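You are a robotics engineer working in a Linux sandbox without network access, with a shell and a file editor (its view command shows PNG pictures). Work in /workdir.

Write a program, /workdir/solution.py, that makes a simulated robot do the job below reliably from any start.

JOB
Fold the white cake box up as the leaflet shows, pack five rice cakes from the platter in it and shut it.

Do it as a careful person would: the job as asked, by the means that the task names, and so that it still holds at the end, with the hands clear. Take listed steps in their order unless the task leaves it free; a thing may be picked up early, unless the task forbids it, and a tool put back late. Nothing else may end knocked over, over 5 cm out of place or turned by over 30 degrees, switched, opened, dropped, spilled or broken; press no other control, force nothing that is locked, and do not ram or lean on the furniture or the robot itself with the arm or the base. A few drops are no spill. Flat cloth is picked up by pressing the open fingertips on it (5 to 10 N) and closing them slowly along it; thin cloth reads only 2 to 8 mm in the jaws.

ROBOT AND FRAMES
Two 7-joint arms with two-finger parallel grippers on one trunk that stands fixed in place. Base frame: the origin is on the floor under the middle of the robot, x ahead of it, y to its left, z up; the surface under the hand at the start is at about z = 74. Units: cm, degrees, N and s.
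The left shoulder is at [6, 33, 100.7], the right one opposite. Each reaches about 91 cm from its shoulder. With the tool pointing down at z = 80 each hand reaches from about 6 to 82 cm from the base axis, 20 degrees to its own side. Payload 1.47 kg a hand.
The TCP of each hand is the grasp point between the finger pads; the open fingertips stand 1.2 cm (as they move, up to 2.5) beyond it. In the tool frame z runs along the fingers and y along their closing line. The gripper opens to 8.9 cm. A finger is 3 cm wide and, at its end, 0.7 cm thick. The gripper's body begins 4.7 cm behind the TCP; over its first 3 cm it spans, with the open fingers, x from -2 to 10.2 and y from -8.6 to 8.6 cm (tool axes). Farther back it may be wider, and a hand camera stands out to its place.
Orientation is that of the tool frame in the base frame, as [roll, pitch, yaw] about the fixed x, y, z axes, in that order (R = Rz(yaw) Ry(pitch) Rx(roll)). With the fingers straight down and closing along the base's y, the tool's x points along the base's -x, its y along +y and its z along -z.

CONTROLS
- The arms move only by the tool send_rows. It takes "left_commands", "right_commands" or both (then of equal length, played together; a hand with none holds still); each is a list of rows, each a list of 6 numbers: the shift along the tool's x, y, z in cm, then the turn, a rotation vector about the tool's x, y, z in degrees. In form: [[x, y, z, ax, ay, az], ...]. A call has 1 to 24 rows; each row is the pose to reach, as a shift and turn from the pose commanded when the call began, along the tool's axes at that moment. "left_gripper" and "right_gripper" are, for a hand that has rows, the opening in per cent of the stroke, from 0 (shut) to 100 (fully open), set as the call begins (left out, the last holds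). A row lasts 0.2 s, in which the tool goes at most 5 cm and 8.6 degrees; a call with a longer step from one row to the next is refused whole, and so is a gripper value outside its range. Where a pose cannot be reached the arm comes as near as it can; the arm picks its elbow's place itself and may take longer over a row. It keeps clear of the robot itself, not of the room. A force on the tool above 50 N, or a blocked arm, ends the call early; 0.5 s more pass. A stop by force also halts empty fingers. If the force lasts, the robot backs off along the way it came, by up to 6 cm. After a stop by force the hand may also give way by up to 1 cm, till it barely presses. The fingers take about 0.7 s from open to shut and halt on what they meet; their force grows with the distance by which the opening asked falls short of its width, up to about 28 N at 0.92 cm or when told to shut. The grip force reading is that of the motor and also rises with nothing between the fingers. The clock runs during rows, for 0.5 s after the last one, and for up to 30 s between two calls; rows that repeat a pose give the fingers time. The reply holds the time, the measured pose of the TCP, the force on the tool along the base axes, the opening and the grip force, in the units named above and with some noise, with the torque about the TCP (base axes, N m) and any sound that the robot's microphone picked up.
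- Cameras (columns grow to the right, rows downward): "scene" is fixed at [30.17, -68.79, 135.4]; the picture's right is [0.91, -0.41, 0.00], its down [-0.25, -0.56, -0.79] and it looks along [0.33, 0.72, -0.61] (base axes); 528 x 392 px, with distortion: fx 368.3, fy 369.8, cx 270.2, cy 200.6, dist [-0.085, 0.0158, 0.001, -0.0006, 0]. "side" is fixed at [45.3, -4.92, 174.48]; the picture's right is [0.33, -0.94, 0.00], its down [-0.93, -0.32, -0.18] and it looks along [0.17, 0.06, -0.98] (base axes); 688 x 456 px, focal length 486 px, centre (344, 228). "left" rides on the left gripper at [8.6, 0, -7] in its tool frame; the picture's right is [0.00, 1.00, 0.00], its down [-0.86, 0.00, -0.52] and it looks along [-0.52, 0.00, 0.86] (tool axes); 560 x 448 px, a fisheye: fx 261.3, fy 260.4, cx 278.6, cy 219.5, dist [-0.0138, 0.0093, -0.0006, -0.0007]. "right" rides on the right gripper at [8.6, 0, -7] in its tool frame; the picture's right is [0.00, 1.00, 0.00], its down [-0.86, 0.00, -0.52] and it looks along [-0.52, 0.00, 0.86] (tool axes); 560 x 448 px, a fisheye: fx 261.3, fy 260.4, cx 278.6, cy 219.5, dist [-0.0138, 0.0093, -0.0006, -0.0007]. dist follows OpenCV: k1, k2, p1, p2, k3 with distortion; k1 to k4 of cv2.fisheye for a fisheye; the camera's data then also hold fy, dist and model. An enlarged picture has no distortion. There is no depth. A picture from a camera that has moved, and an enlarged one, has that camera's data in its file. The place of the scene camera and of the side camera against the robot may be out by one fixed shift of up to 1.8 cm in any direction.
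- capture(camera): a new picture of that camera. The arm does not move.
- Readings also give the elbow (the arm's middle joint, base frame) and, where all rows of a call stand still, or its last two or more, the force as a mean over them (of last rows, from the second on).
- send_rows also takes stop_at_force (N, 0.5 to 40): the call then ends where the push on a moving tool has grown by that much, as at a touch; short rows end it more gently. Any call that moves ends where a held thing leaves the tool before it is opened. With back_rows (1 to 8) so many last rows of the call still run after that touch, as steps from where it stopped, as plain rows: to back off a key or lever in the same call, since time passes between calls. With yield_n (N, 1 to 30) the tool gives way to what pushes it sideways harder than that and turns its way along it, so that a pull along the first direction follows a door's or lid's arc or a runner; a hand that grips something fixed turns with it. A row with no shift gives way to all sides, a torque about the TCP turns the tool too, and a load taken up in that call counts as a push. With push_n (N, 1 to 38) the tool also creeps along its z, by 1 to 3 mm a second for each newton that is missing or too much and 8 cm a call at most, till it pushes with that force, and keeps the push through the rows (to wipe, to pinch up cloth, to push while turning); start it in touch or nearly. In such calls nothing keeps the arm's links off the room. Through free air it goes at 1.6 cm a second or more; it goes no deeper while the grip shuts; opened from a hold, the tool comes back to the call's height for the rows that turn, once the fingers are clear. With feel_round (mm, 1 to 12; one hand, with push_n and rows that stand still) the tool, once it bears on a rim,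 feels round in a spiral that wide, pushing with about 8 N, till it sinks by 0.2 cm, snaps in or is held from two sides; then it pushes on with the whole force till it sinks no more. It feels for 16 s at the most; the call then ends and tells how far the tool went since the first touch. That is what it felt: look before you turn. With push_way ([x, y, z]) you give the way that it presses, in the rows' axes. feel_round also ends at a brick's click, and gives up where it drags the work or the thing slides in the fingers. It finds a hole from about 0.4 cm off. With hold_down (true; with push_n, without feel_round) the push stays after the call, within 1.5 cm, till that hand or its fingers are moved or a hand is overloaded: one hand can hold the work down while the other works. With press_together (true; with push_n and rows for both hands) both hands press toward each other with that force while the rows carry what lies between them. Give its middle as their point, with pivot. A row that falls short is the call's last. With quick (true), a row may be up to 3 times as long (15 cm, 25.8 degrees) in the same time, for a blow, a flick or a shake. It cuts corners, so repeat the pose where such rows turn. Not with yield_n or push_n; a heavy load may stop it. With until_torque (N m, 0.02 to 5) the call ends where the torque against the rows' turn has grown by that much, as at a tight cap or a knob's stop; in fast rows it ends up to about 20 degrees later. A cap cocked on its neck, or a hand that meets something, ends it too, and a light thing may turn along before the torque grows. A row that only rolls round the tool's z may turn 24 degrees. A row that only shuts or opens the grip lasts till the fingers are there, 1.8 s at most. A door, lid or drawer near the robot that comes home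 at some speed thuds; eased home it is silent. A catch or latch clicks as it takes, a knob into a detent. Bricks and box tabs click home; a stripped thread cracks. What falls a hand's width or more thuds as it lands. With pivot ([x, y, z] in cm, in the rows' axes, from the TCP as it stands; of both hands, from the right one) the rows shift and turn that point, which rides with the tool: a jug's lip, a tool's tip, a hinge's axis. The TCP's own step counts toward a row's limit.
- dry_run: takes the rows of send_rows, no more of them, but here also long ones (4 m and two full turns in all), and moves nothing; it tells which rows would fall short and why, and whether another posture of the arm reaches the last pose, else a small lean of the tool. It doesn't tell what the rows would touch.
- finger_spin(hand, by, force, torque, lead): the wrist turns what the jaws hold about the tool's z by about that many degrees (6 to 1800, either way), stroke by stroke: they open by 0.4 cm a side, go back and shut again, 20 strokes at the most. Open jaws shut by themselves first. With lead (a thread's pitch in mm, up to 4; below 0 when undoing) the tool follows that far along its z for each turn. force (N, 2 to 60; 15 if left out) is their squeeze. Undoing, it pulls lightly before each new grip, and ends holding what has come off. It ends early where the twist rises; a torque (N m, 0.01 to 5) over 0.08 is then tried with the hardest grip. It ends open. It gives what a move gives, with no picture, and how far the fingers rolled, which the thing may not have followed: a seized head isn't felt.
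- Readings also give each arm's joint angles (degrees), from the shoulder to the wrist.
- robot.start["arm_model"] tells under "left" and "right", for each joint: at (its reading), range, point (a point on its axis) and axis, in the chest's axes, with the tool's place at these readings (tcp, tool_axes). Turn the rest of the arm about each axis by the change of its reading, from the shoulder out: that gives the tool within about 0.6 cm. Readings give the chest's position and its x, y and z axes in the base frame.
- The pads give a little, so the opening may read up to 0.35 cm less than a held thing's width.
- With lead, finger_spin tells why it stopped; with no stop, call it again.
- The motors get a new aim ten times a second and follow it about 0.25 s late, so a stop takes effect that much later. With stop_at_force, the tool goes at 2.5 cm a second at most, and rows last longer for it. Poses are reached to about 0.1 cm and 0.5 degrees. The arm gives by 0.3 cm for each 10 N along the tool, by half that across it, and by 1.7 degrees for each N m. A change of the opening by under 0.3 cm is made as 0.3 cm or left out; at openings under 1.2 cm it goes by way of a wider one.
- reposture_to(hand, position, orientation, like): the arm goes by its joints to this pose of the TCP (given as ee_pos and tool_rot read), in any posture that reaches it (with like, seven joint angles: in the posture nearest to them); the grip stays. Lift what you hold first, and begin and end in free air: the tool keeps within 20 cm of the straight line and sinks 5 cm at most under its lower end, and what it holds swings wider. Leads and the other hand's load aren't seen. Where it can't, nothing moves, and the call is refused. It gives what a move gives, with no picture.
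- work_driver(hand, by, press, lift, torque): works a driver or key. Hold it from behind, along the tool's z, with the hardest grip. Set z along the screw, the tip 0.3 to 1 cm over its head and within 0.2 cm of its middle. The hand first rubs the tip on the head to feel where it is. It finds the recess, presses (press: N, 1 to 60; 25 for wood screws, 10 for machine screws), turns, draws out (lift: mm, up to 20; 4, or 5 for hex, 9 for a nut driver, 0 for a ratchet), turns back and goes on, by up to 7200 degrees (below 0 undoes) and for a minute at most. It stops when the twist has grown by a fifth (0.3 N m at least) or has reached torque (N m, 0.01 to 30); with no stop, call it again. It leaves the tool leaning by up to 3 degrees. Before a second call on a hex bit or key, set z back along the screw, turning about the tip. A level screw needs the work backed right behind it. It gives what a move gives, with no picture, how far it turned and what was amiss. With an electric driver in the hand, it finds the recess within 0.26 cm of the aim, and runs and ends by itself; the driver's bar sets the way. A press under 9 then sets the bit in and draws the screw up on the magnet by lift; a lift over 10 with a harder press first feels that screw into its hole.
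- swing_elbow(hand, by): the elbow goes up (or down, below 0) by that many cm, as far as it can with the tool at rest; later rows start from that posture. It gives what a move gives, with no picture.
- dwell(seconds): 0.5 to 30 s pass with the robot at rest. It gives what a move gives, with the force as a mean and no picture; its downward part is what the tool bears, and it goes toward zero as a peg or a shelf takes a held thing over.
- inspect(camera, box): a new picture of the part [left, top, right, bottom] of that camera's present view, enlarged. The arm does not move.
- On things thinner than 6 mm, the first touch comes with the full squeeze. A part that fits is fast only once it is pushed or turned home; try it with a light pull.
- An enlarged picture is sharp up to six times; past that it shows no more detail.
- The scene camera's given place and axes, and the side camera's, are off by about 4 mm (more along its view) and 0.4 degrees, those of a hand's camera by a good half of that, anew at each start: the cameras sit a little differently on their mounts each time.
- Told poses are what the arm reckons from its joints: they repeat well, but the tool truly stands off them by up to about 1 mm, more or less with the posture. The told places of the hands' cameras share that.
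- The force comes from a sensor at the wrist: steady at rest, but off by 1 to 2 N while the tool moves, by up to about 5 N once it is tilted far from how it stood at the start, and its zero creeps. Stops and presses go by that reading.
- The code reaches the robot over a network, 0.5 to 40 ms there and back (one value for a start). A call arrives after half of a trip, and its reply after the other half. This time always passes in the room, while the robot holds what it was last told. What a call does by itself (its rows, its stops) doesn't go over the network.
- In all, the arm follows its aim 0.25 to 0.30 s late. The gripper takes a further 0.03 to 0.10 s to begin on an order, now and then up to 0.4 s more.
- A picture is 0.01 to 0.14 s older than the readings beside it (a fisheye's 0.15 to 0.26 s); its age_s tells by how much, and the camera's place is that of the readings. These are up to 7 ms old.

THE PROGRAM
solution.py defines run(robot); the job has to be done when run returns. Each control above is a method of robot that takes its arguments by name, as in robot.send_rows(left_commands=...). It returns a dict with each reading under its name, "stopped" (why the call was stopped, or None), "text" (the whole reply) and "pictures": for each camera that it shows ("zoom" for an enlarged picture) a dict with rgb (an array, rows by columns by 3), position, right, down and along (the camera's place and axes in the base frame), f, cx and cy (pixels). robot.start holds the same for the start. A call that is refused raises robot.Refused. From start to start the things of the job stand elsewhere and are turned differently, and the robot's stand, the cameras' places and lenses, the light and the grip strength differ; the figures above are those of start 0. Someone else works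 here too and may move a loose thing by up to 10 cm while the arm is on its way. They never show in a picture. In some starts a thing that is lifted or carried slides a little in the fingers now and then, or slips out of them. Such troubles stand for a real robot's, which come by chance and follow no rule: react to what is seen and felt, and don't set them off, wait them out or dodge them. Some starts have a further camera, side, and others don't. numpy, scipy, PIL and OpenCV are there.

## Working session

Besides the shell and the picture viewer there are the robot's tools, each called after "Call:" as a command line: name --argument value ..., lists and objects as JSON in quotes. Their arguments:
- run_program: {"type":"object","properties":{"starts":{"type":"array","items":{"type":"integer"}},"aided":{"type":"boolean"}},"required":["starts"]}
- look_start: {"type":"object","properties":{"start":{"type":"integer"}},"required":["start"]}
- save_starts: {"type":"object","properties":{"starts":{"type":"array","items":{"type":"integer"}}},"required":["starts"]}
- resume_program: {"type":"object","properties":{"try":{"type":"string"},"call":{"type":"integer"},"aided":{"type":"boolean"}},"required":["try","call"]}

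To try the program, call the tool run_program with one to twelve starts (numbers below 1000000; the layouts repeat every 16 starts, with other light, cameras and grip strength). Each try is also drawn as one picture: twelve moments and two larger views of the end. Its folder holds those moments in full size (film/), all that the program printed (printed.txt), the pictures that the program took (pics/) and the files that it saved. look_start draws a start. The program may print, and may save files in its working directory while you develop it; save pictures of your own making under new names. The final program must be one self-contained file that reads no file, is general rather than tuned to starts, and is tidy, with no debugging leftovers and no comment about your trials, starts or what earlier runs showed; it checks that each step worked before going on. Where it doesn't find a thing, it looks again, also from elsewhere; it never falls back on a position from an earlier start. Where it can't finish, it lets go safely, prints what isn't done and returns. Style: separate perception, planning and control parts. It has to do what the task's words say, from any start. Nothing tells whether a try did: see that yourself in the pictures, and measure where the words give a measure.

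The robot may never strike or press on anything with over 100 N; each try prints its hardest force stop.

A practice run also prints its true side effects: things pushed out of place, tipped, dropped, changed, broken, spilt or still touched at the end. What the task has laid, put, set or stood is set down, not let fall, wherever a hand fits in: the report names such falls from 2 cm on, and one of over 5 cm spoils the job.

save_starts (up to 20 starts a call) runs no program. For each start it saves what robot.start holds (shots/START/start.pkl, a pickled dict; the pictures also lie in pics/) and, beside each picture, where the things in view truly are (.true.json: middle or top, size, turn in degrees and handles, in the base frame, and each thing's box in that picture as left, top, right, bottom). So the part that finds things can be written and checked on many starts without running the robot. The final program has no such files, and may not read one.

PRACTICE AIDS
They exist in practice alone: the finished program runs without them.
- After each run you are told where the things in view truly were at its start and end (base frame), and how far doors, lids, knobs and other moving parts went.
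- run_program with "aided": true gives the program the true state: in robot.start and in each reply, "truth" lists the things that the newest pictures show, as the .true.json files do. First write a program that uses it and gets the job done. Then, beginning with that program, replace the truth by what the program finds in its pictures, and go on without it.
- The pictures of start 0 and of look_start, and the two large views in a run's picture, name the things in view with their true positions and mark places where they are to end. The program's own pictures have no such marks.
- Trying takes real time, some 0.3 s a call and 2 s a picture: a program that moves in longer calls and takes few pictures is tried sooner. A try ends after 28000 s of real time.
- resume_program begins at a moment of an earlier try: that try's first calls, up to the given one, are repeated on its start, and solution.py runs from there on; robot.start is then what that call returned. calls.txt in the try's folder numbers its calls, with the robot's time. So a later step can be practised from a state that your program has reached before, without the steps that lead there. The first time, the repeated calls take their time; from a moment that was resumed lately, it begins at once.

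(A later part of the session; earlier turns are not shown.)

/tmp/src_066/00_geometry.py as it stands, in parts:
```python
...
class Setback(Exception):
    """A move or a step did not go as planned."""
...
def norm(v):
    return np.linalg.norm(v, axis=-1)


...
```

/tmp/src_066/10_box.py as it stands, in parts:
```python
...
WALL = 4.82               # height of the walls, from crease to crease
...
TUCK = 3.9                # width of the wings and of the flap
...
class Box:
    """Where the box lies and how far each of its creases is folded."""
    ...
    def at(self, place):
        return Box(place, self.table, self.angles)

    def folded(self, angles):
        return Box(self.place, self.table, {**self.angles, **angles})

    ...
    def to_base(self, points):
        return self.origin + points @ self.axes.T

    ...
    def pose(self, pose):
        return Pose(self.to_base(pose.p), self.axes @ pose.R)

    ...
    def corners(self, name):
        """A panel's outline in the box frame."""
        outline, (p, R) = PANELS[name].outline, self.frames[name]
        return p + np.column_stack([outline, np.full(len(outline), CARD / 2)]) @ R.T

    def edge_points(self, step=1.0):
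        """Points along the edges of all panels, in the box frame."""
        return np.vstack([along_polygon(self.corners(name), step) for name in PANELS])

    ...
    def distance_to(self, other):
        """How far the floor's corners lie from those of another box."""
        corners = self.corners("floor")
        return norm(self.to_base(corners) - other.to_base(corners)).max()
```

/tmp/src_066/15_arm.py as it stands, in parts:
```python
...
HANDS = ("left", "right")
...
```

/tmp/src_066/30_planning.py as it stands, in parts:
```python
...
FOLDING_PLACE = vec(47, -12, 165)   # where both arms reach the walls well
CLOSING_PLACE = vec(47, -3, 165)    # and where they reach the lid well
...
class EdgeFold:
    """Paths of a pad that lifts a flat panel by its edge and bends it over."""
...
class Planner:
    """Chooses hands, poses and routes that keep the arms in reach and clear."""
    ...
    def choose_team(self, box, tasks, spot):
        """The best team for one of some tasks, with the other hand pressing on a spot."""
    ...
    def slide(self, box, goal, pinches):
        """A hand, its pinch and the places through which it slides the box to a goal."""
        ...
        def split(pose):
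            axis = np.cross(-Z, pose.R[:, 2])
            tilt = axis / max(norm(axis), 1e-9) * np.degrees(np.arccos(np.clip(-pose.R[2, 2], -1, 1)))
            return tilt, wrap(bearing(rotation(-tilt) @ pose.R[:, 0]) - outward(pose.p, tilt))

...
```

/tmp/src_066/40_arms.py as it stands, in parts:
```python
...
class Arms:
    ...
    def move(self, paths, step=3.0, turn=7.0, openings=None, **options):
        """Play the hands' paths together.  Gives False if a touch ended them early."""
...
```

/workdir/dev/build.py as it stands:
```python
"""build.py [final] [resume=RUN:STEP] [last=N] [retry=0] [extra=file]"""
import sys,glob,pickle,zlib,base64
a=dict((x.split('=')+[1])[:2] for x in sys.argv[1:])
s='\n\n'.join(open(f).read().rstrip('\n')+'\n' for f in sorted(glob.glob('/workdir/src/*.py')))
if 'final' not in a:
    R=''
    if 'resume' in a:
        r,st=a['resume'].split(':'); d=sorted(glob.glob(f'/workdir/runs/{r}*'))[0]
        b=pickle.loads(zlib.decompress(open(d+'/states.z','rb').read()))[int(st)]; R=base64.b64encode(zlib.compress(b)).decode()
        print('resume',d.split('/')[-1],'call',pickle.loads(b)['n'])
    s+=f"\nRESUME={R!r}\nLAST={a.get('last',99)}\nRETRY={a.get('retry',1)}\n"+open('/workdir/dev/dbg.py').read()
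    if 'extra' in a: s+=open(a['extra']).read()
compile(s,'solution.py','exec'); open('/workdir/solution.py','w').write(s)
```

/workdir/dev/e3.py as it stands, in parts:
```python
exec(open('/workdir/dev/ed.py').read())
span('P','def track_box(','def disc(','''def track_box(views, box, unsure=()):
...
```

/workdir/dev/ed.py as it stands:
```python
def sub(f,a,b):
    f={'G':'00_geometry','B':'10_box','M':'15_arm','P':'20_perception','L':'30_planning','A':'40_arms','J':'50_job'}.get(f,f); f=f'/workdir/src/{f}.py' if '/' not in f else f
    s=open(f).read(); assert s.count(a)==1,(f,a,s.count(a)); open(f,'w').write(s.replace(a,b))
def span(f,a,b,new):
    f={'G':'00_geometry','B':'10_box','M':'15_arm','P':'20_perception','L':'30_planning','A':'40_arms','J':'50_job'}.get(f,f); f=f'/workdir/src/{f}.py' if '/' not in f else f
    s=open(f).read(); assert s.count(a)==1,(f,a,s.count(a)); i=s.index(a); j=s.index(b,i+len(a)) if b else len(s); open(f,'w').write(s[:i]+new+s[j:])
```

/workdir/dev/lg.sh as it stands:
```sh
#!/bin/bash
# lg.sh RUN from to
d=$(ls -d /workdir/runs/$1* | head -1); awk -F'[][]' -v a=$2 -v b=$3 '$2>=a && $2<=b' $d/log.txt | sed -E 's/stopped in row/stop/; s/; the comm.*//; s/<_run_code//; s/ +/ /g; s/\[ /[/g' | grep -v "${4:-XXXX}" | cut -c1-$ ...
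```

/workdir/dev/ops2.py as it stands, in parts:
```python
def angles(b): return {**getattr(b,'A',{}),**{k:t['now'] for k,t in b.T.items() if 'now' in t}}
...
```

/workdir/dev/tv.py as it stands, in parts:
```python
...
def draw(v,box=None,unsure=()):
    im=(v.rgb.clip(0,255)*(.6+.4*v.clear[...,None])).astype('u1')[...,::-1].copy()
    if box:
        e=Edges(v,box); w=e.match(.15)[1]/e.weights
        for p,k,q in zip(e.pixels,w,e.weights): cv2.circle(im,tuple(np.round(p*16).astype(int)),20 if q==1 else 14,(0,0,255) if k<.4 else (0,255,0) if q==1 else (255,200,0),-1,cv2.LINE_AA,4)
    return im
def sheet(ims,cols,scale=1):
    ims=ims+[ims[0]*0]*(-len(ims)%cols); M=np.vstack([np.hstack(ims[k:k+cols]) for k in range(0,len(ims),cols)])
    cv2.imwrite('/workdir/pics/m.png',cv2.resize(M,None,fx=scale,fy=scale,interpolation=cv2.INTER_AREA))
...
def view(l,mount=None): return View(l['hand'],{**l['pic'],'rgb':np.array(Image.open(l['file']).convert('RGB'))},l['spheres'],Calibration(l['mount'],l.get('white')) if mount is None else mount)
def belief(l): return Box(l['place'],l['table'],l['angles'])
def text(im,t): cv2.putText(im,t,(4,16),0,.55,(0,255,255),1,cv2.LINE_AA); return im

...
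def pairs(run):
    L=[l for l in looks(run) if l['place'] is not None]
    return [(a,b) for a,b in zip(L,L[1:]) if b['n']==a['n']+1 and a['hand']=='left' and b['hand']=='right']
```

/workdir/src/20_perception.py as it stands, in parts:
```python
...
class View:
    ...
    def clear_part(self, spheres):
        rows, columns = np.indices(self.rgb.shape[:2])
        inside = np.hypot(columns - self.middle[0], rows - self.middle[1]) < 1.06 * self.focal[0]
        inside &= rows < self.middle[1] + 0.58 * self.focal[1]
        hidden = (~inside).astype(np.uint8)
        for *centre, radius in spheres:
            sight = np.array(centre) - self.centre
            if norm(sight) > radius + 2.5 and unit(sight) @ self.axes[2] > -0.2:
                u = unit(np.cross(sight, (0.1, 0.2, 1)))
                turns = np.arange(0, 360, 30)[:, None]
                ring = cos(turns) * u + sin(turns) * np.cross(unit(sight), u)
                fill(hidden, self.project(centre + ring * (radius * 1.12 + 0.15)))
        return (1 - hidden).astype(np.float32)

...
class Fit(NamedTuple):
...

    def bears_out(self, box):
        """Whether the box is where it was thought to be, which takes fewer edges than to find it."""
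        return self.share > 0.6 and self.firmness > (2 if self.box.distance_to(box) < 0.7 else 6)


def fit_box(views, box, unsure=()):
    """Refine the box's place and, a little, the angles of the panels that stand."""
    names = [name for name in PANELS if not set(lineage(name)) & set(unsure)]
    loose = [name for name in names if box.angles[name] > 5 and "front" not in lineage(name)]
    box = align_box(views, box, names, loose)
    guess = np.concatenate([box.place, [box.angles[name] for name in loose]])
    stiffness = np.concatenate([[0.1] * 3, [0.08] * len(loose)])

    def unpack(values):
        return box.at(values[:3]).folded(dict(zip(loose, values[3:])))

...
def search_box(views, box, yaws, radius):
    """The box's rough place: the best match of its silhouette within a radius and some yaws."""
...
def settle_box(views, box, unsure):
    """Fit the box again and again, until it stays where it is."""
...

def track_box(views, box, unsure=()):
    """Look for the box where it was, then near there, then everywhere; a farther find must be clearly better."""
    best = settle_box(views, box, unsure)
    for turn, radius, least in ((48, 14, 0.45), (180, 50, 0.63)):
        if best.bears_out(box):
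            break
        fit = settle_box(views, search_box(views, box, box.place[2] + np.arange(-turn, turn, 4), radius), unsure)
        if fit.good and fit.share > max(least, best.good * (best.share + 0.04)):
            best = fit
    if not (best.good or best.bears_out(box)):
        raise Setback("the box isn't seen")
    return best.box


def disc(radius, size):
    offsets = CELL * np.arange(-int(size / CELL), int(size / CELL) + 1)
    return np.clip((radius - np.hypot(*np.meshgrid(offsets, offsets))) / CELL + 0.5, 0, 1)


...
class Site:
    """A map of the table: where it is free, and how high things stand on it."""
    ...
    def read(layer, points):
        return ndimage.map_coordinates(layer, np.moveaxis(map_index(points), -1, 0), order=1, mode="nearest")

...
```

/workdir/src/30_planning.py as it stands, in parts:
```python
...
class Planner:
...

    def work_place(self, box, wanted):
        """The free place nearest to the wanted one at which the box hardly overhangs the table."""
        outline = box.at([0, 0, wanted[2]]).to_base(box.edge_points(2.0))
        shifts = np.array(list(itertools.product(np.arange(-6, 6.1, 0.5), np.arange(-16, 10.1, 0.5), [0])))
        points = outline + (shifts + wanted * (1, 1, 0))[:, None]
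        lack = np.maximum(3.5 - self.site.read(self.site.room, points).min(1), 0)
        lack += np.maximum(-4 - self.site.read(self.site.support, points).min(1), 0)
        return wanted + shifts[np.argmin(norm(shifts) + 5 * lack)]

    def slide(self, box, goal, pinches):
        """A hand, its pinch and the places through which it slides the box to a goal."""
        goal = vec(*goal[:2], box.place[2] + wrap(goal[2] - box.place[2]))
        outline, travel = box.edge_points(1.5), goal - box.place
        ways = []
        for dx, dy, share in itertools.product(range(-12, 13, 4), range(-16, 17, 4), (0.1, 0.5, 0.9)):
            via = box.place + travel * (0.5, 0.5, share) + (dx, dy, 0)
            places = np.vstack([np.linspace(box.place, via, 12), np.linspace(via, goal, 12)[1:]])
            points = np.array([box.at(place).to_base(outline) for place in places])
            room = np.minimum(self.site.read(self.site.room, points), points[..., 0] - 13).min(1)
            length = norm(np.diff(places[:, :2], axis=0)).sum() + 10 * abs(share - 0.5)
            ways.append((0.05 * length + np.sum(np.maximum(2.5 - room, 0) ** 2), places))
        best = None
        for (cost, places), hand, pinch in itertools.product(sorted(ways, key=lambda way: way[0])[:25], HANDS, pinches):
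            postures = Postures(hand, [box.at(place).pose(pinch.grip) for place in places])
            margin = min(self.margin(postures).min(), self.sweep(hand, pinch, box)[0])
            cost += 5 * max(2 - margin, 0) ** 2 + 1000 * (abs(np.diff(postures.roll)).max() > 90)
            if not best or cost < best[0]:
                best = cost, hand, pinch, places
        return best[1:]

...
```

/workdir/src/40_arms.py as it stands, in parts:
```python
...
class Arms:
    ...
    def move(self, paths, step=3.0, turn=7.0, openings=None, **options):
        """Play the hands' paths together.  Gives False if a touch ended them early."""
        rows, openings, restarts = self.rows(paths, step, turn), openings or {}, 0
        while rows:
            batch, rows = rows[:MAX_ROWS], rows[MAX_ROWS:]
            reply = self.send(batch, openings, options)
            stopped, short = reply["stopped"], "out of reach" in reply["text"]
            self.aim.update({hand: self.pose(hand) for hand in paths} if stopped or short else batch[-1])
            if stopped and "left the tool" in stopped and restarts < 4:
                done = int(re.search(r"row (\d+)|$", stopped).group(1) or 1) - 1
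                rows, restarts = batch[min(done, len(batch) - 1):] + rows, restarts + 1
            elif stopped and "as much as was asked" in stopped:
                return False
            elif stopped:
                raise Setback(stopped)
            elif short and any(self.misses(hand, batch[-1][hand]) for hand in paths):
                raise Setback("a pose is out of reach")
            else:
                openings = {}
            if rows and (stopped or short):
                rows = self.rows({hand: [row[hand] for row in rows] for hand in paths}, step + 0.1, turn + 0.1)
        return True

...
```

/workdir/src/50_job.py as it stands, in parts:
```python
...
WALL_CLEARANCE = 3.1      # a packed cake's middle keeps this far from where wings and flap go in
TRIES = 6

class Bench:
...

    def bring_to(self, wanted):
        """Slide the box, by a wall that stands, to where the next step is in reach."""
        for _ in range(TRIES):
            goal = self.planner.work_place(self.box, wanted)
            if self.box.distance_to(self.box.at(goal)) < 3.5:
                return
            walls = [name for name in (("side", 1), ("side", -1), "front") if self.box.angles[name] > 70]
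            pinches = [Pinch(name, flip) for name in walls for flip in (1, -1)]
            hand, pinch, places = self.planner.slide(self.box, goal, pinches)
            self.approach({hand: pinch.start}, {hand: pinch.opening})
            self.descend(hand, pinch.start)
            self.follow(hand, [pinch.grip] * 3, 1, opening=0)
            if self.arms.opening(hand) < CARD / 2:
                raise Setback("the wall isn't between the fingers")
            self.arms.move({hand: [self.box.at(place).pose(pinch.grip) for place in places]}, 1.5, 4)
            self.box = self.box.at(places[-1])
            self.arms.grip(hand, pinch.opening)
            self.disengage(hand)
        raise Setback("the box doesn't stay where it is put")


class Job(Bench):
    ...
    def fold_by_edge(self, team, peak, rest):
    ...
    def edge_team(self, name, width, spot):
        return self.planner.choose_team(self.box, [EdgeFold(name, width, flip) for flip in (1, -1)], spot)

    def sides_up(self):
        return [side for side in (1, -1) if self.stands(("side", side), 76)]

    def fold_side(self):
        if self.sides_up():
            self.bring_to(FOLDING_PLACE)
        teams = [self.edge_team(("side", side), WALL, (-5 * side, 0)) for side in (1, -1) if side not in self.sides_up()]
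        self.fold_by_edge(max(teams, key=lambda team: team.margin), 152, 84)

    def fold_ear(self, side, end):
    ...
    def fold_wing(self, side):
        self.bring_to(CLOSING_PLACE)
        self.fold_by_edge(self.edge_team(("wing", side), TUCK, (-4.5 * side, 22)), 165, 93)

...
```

```bash
cd /workdir; sed -i 's/np.indices(self.rgb.shape\[:2\])/np.indices(self.raw.shape[:2])/' src/20_perception.py; sed -i 's/Pool(8)/Pool(2)/' dev/tg.py; time OMP_NUM_THREADS=1 python3 dev/tg.py 066_start22 066_start17 066_start8 066_start15 066_start2 066_start12 066_start14 066_start19 065_start9 065_start11 065_start13
```

```text
066_start22 survey 0.87 err [ 0.  -0.1  0.3] white [1.09 0.9 ] [1.01 0.94] boot [0.98 1.01 1.01 1.06] edge 33.5 share med 0.72 low 0.55/46@178 0.58/23@255 0.59/36@119
066_start17 survey 0.88 err [ 0.1 -0.   0.1] white [1.   0.99] [0.99 0.98] boot [1.01 0.98 1.03 0.98] edge 18.0 share med 0.69 low 0.41/27@105 0.48/22@123 0.48/31@115
066_start8 survey 0.89 err [-0.  -0.1  0.3] white [1.03 0.96] [1.01 0.98] boot [0.99 0.94 0.99 0.94] edge 28.5 share med 0.69 low 0.56/15@443 0.57/63@107 0.57/42@415
066_start15 survey 0.90 err [-0.1 -0.   0.2] white [1.   0.98] [1.01 0.97] boot [0.98 0.99 1.   0.98] edge 18.0 share med 0.66 low 0.50/58@113 0.51/21@518 0.51/24@144
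066_start2 survey 0.93 err [-0.1 -0.1 -0.1] white [1.   0.91] [1.   0.94] boot [1.01 1.01 1.02 1.  ] edge 17.0 share med 0.72 low 0.54/47@167 0.58/34@120 0.58/28@514
066_start12 survey 0.90 err [ 0.  -0.2 -0.4] white [1.02 0.95] [1.02 0.93] boot [0.98 0.98 0.99 1.  ] edge 23.5 share med 0.66 low 0.55/31@467 0.56/36@94 0.56/34@108
066_start14 survey 0.90 err [ 0.2  0.  -0.5] white [1.02 0.94] [1.03 0.95] boot [0.93 0.93 0.94 0.97] edge 29.0 share med 0.67 low 0.52/37@135 0.53/23@231 0.55/28@450
066_start19 survey 0.86 err [-0.1 -0.1 -0.3] white [0.99 0.98] [1.   0.98] boot [0.97 0.98 0.99 0.97] edge 17.5 share med 0.64 low 0.44/39@148 0.49/26@463 0.49/36@101
065_start9 survey 0.92 err [-0.1 -0.   0.2] white [1.07 0.96] [1.02 0.96] boot [1.04 1.02 1.06 1.03] edge 23.5 share med 0.72 low 0.51/16@110 0.55/35@130 0.56/25@155
065_start11 survey 0.91 err [-0.1 -0.1 -0.3] white [0.97 1.02] [0.99 1.  ] boot [0.97 1.   1.   0.99] edge 23.0 share med 0.69 low 0.52/28@156 0.52/21@540 0.56/32@140
065_start13 survey 0.89 err [-0.  -0.   0.2] white [0.96 1.01] [1.   0.99] boot [0.99 0.99 1.01 0.97] edge 18.0 share med 0.69 low 0.48/31@101 0.54/25@486 0.56/35@406
real	2m22.362s
user	4m17.072s
sys	0m2.065s
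```

```bash
cd /workdir; cat > dev/tc.py <<'E'
exec(open('/workdir/dev/tv.py').read())
ims=[]
for spec in sys.argv[1:]:
    run,n=spec.split(':')
    for a,b in pairs(run):
        if a['n']==int(n):
            W=[view(l) for l in (a,b)]; f=settle_box(W,belief(a),a['unsure']); t=a['tbox']
            print(spec,f.share,f.box.place,t and (t['centre'],t['yaw']),{k:(round(belief(a).angles[k]),round(v),a['tang'].get(k)) for k,v in f.box.angles.items() if v>3})
            for l,v in zip((a,b),W): ims.append(text(draw(v,f.box),f"{run} {l['n']} {l['hand']}"))
sheet(ims,2,1)
E
python3 dev/tc.py 066_start17:105 066_start19:148; W=200 bash dev/lg.sh 066_start17 96 106
```

```text
066_start17:105 0.4029915470380655 [ 47.869 -12.107 164.52 ] ([47.9, -11.9, 74.1], 165.0) {('side', 1): (94, 96, 84.7), ('ear', 1, -1): (89, 88, 87.9), ('side', -1): (86, 86, 85.3)}
066_start19:148 0.44777631297185655 [ 46.884 -12.453 164.275] ([47.0, -12.2, 74.2], 165.0) {('side', 1): (81, 82, 84.7), ('ear', 1, 1): (87, 87, 88.7), ('ear', 1, -1): (86, 87, 86.3), ('side', -1): (83, 82, 83.6), ('ear', -1, -1): (86, 84, 86.2)}
[96] withdraw<disengage l p[7.05 -3.45 11.46] F[0.3 0.2 0.1] w3.52/0.1 H16 s+=85 e+-=88 
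[97] withdraw<disengage r p[-1.38 8.54 8.18] F[0.5 0.5 0.1] w0.0/22.5 
[99] look moved 0.26 0.54/29 0.55/29 0.55/29 [47.99 -12.07 165.51] err [0.1 -0.2 0.5] true [47.9, -11.9, 74.1] 165.0 tilt 0
[99] fold e+-=89 clear 15 true e+-=88
[99] === done 3 err [0.1 -0.2 0.5] true [47.9, -11.9, 74.1] 165.0 tilt 0 belief s+=94 e+-=89 s-=86 true s+=85 e++=-6 e+-=88 s-=85 e-+=-9 e--=-9 clicks 0
[99] === step 4 fold in the left front ear
[99] team right 1.8
[99] route gap [('right', 13), ('left', 25), ('right', 16)]
[100] travel<go_to r p[-3.51 29.11 25.3 ] F[0.1 0.1 -0.1] w4.16/0.0 
[101] travel<go_to r p[-3.67 29.88 26.04] F[0.1 0. 0. ] w4.16/0.2 
[102] travel<go_to l p[3.77 5.14 9.4 ] F[0.4 0.8 0.3] w0.0/22.0 
[103] travel<go_to l p[3.73 5.47 9.36] F[0.5 0. 0. ] w0.0/22.1 
[104] travel<go_to r p[-14.36 -13.93 11.38] F[-0. -0.3 -0.1] w4.16/0.0 
[106] SETBACK the box isn't seen ['0.40/27', '0.40/27', '0.40/27']
```

View /workdir/pics/m.png

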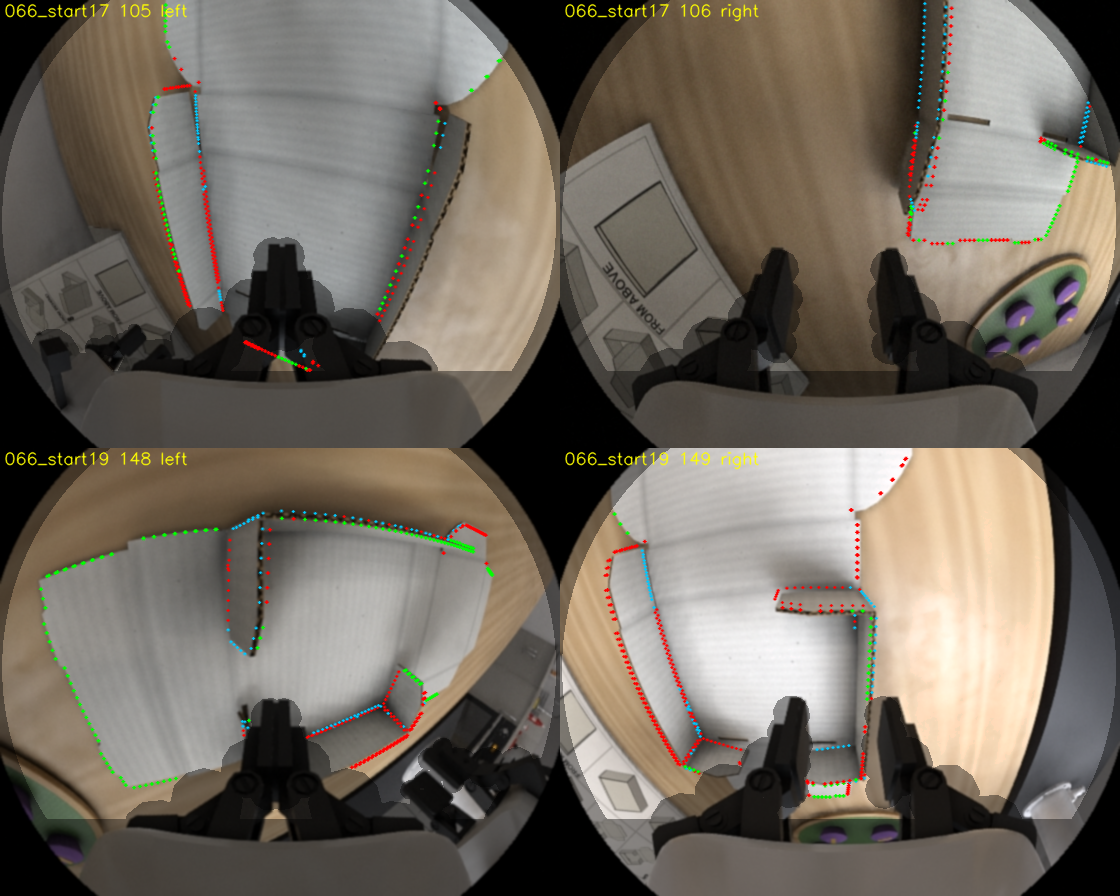

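```bash
cd /workdir; python3 - <<'E'
exec(open('dev/ed.py').read())
span('P','''
    def bears_out(self, box):''','''

def fit_box''','')
span('P','''def track_box(''','''def disc(''','''def track_box(views, box, unsure=()):
    """Look for the box where it was, then near there, then everywhere; a farther find must be clearly better."""
    best = settle_box(views, box, unsure)
    unmoved = best.share > 0.36 and best.firmness > 2 and best.box.distance_to(box) < 0.7
    for turn, radius, least in ((48, 14, 0.45), (180, 50, 0.63)):
        if (best.good or unmoved) and best.share > 0.6:
            break
        fit = settle_box(views, search_box(views, box, box.place[2] + np.arange(-turn, turn, 4), radius), unsure)
        if fit.good and fit.share > max(least, (best.good or unmoved) * (best.share + 0.04)):
            best = fit
    if not (best.good or unmoved):
        raise Setback("the box isn't seen")
    return best.box


''')
span('A','''            self.aim.update({hand: self.pose(hand) for hand in paths} if''','''            elif stopped and "as much''','''            aimed = dict(self.aim)
            self.aim.update({hand: self.pose(hand) for hand in (HANDS if stopped else paths)} if stopped or short else batch[-1])
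            if stopped and "left the tool" in stopped and restarts < 4:     # also said of card that is only touched
                if self.holder not in (None, *paths):
                    self.move({self.holder: [aimed[self.holder]] * 3}, 0.4)
                done = int(re.search(r"row (\\d+)|$", stopped).group(1) or 1) - 1
                rows, restarts = batch[min(done, len(batch) - 1):] + rows, restarts + 1
''')
span('L','''    def work_place(self, box, wanted):''','''    def slide(''','''    def footing(self, box, name):
        """How far a flat panel keeps from the table's edge, beyond the room that a finger needs beside it."""
        return self.site.read(self.site.support, box.to_base(box.corners(name))).min() - 3

    def work_place(self, box, wanted, panel):
        """The free place nearest to the wanted one at which the box hardly overhangs and a panel has its footing."""
        outline = box.at([0, 0, wanted[2]]).to_base(box.edge_points(2.0))
        shifts = np.array(list(itertools.product(np.arange(-6, 9.1, 0.5), np.arange(-16, 10.1, 0.5), [0])))
        points = outline + (shifts + wanted * (1, 1, 0))[:, None]
        lack = np.maximum(3.5 - self.site.read(self.site.room, points).min(1), 0)
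        lack += np.maximum(-4 - self.site.read(self.site.support, points).min(1), 0)
        lack += [max(-self.footing(box.at(wanted + shift), panel), 0) for shift in shifts]
        return wanted + shifts[np.argmin(norm(shifts) + 5 * lack)]

''')
sub('J','''    def bring_to(self, wanted):
        """Slide the box, by a wall that stands, to where the next step is in reach."""
        for _ in range(TRIES):
            goal = self.planner.work_place(self.box, wanted)
            if self.box.distance_to(self.box.at(goal)) < 3.5:
                return
''','''    def bring_to(self, wanted, panel="floor"):
        """Slide the box, by a wall that stands, to where the next step, on the given panel, is in reach."""
        for _ in range(TRIES):
            goal = self.box.at(self.planner.work_place(self.box, wanted, panel))
            footing, best = (min(self.planner.footing(box, panel), 0) for box in (self.box, goal))
            if self.box.distance_to(goal) < 3.5 and footing > best - 1.2:
                return
''')
sub('J','self.planner.slide(self.box, goal, pinches)','self.planner.slide(self.box, goal.place, pinches)')
sub('J','''        if self.sides_up():
            self.bring_to(FOLDING_PLACE)
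        teams = [self.edge_team(("side", side), WALL, (-5 * side, 0)) for side in (1, -1) if side not in self.sides_up()]
        self.fold_by_edge(max(teams, key=lambda team: team.margin), 152, 84)
''','''        sides = [side for side in (1, -1) if side not in self.sides_up()]
        if len(sides) == 1:
            self.bring_to(FOLDING_PLACE, ("side", sides[0]))
        teams = [self.edge_team(("side", side), WALL, (-5 * side, 0)) for side in sides]
        team = max(teams, key=lambda team: team.margin + min(self.planner.footing(self.box, team.task.name), 0))
        self.fold_by_edge(team, 152, 84)
''')
sub('J','''        self.bring_to(CLOSING_PLACE)
        self.fold_by_edge(self.edge_team(("wing", side)''','''        self.bring_to(CLOSING_PLACE, ("wing", side))
        self.fold_by_edge(self.edge_team(("wing", side)''')
sub('J','''        self.bring_to(CLOSING_PLACE)
        self.fold_by_edge(self.edge_team("flap"''','''        self.bring_to(CLOSING_PLACE, "flap")
        self.fold_by_edge(self.edge_team("flap"''')
sub('J','TRIES = 6','TRIES = 8')
E
cat > dev/th.py <<'E'
import zlib,glob,pickle,time
for f in sorted(glob.glob('/workdir/src/[0123]*.py')): exec(open(f).read())
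np.set_printoptions(suppress=True,linewidth=200,precision=1)
for run in ('066_start22','066_start14','066_start8'):
    S=pickle.loads(zlib.decompress(open(f'/workdir/runs/{run}/states.z','rb').read()))
    for st,wanted,name,w,spot in ((2,FOLDING_PLACE,('side',1),WALL,(-5,0)),(2,FOLDING_PLACE,('side',-1),WALL,(5,0)),(8,CLOSING_PLACE,('wing',1),TUCK,(-4.5,22)),(8,CLOSING_PLACE,('wing',-1),TUCK,(4.5,22)),(8,CLOSING_PLACE,'flap',TUCK,(0,16.5))):
        s=pickle.loads(S[st]); site=Site.__new__(Site); site.__dict__.update(s['site']); P=Planner(site); B=Box(*s['box'])
        if st==2: B=B.folded({name:0,('side',-name[1]):84})
        t=time.time(); g=P.work_place(B,wanted,name); t=time.time()-t; T=P.choose_team(B.at(g),[EdgeFold(name,w,f) for f in (1,-1)],spot)
        print(run,name,g,'footing %.1f'%P.footing(B.at(g),name),T.hand,'%.1f'%T.margin,'t %.1f'%t)
E
python3 dev/th.py
```

```text
066_start22 ('side', 1) [ 51.5 -12.  165. ] footing -0.0 left 2.4 t 1.0
066_start22 ('side', -1) [ 48. -12. 165.] footing 17.8 right 2.8 t 1.0
066_start22 ('wing', 1) [ 55.  -3. 165.] footing 0.0 left 1.6 t 1.0
066_start22 ('wing', -1) [ 48.  -3. 165.] footing 12.4 right 2.6 t 1.1
066_start22 flap [ 51.5  -3.  165. ] footing 0.3 right 1.7 t 1.0
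066_start14 ('side', 1) [ 47. -12. 165.] footing -0.0 left 2.9 t 0.9
066_start14 ('side', -1) [ 47. -12. 165.] footing 21.3 right 2.8 t 1.0
066_start14 ('wing', 1) [ 50.5  -3.  165. ] footing 0.0 left 2.3 t 1.0
066_start14 ('wing', -1) [ 47.  -3. 165.] footing 15.9 right 2.6 t 1.0
066_start14 flap [ 47.  -3. 165.] footing 0.3 right 1.7 t 1.0
066_start8 ('side', 1) [ 47. -12. 165.] footing 0.5 left 2.9 t 1.0
066_start8 ('side', -1) [ 47. -12. 165.] footing 21.8 right 2.8 t 0.9
066_start8 ('wing', 1) [ 50.  -3. 165.] footing 0.0 left 2.3 t 1.0
066_start8 ('wing', -1) [ 47.  -3. 165.] footing 16.4 right 2.6 t 1.0
066_start8 flap [ 47.  -3. 165.] footing 0.8 right 1.7 t 1.0
```

```bash
cd /workdir; python3 - <<'E'
exec(open('dev/ed.py').read())
span('L','''    def footing(self, box, name):''','''    def slide(''','''    def footing(self, box, name, shifts=0):
        """By how much a panel is too near the table's edge for a finger to stand beside it."""
        corners = box.to_base(box.corners(name)) + shifts
        return np.maximum(2.5 - self.site.read(self.site.support, corners).min(-1), 0)

    def work_place(self, box, wanted, panel):
        """The free place nearest to the wanted one at which the box hardly overhangs and a panel has its footing."""
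        box = box.at(wanted)
        shifts = np.array(list(itertools.product(np.arange(-6, 9.1, 0.5), np.arange(-16, 10.1, 0.5), [0])))
        points = box.to_base(box.edge_points(2.0)) + shifts[:, None]
        lack = np.maximum(3.5 - self.site.read(self.site.room, points).min(1), 0)
        lack += np.maximum(-4 - self.site.read(self.site.support, points).min(1), 0)
        lack += self.footing(box, panel, shifts[:, None])
        return wanted + shifts[np.argmin(norm(shifts) + 5 * lack)]

''')
sub('J','''            footing, best = (min(self.planner.footing(box, panel), 0) for box in (self.box, goal))
            if self.box.distance_to(goal) < 3.5 and footing > best - 1.2:
''','''            gain = self.planner.footing(self.box, panel) - self.planner.footing(goal, panel)
            if self.box.distance_to(goal) < 3.5 and gain < 1.2:
''')
sub('J','team.margin + min(self.planner.footing(self.box, team.task.name), 0))','team.margin - self.planner.footing(self.box, team.task.name))')
E
python3 dev/th.py | head -5; python3 dev/build.py
```

```text
066_start22 ('side', 1) [ 51. -12. 165.] footing 0.0 left 2.5 t 0.1
066_start22 ('side', -1) [ 48. -12. 165.] footing 0.0 right 2.8 t 0.1
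066_start22 ('wing', 1) [ 54.5  -3.  165. ] footing 0.0 left 1.7 t 0.1
066_start22 ('wing', -1) [ 48.  -3. 165.] footing 0.0 right 2.6 t 0.1
066_start22 flap [ 51.  -3. 165.] footing 0.0 right 1.7 t 0.1
```

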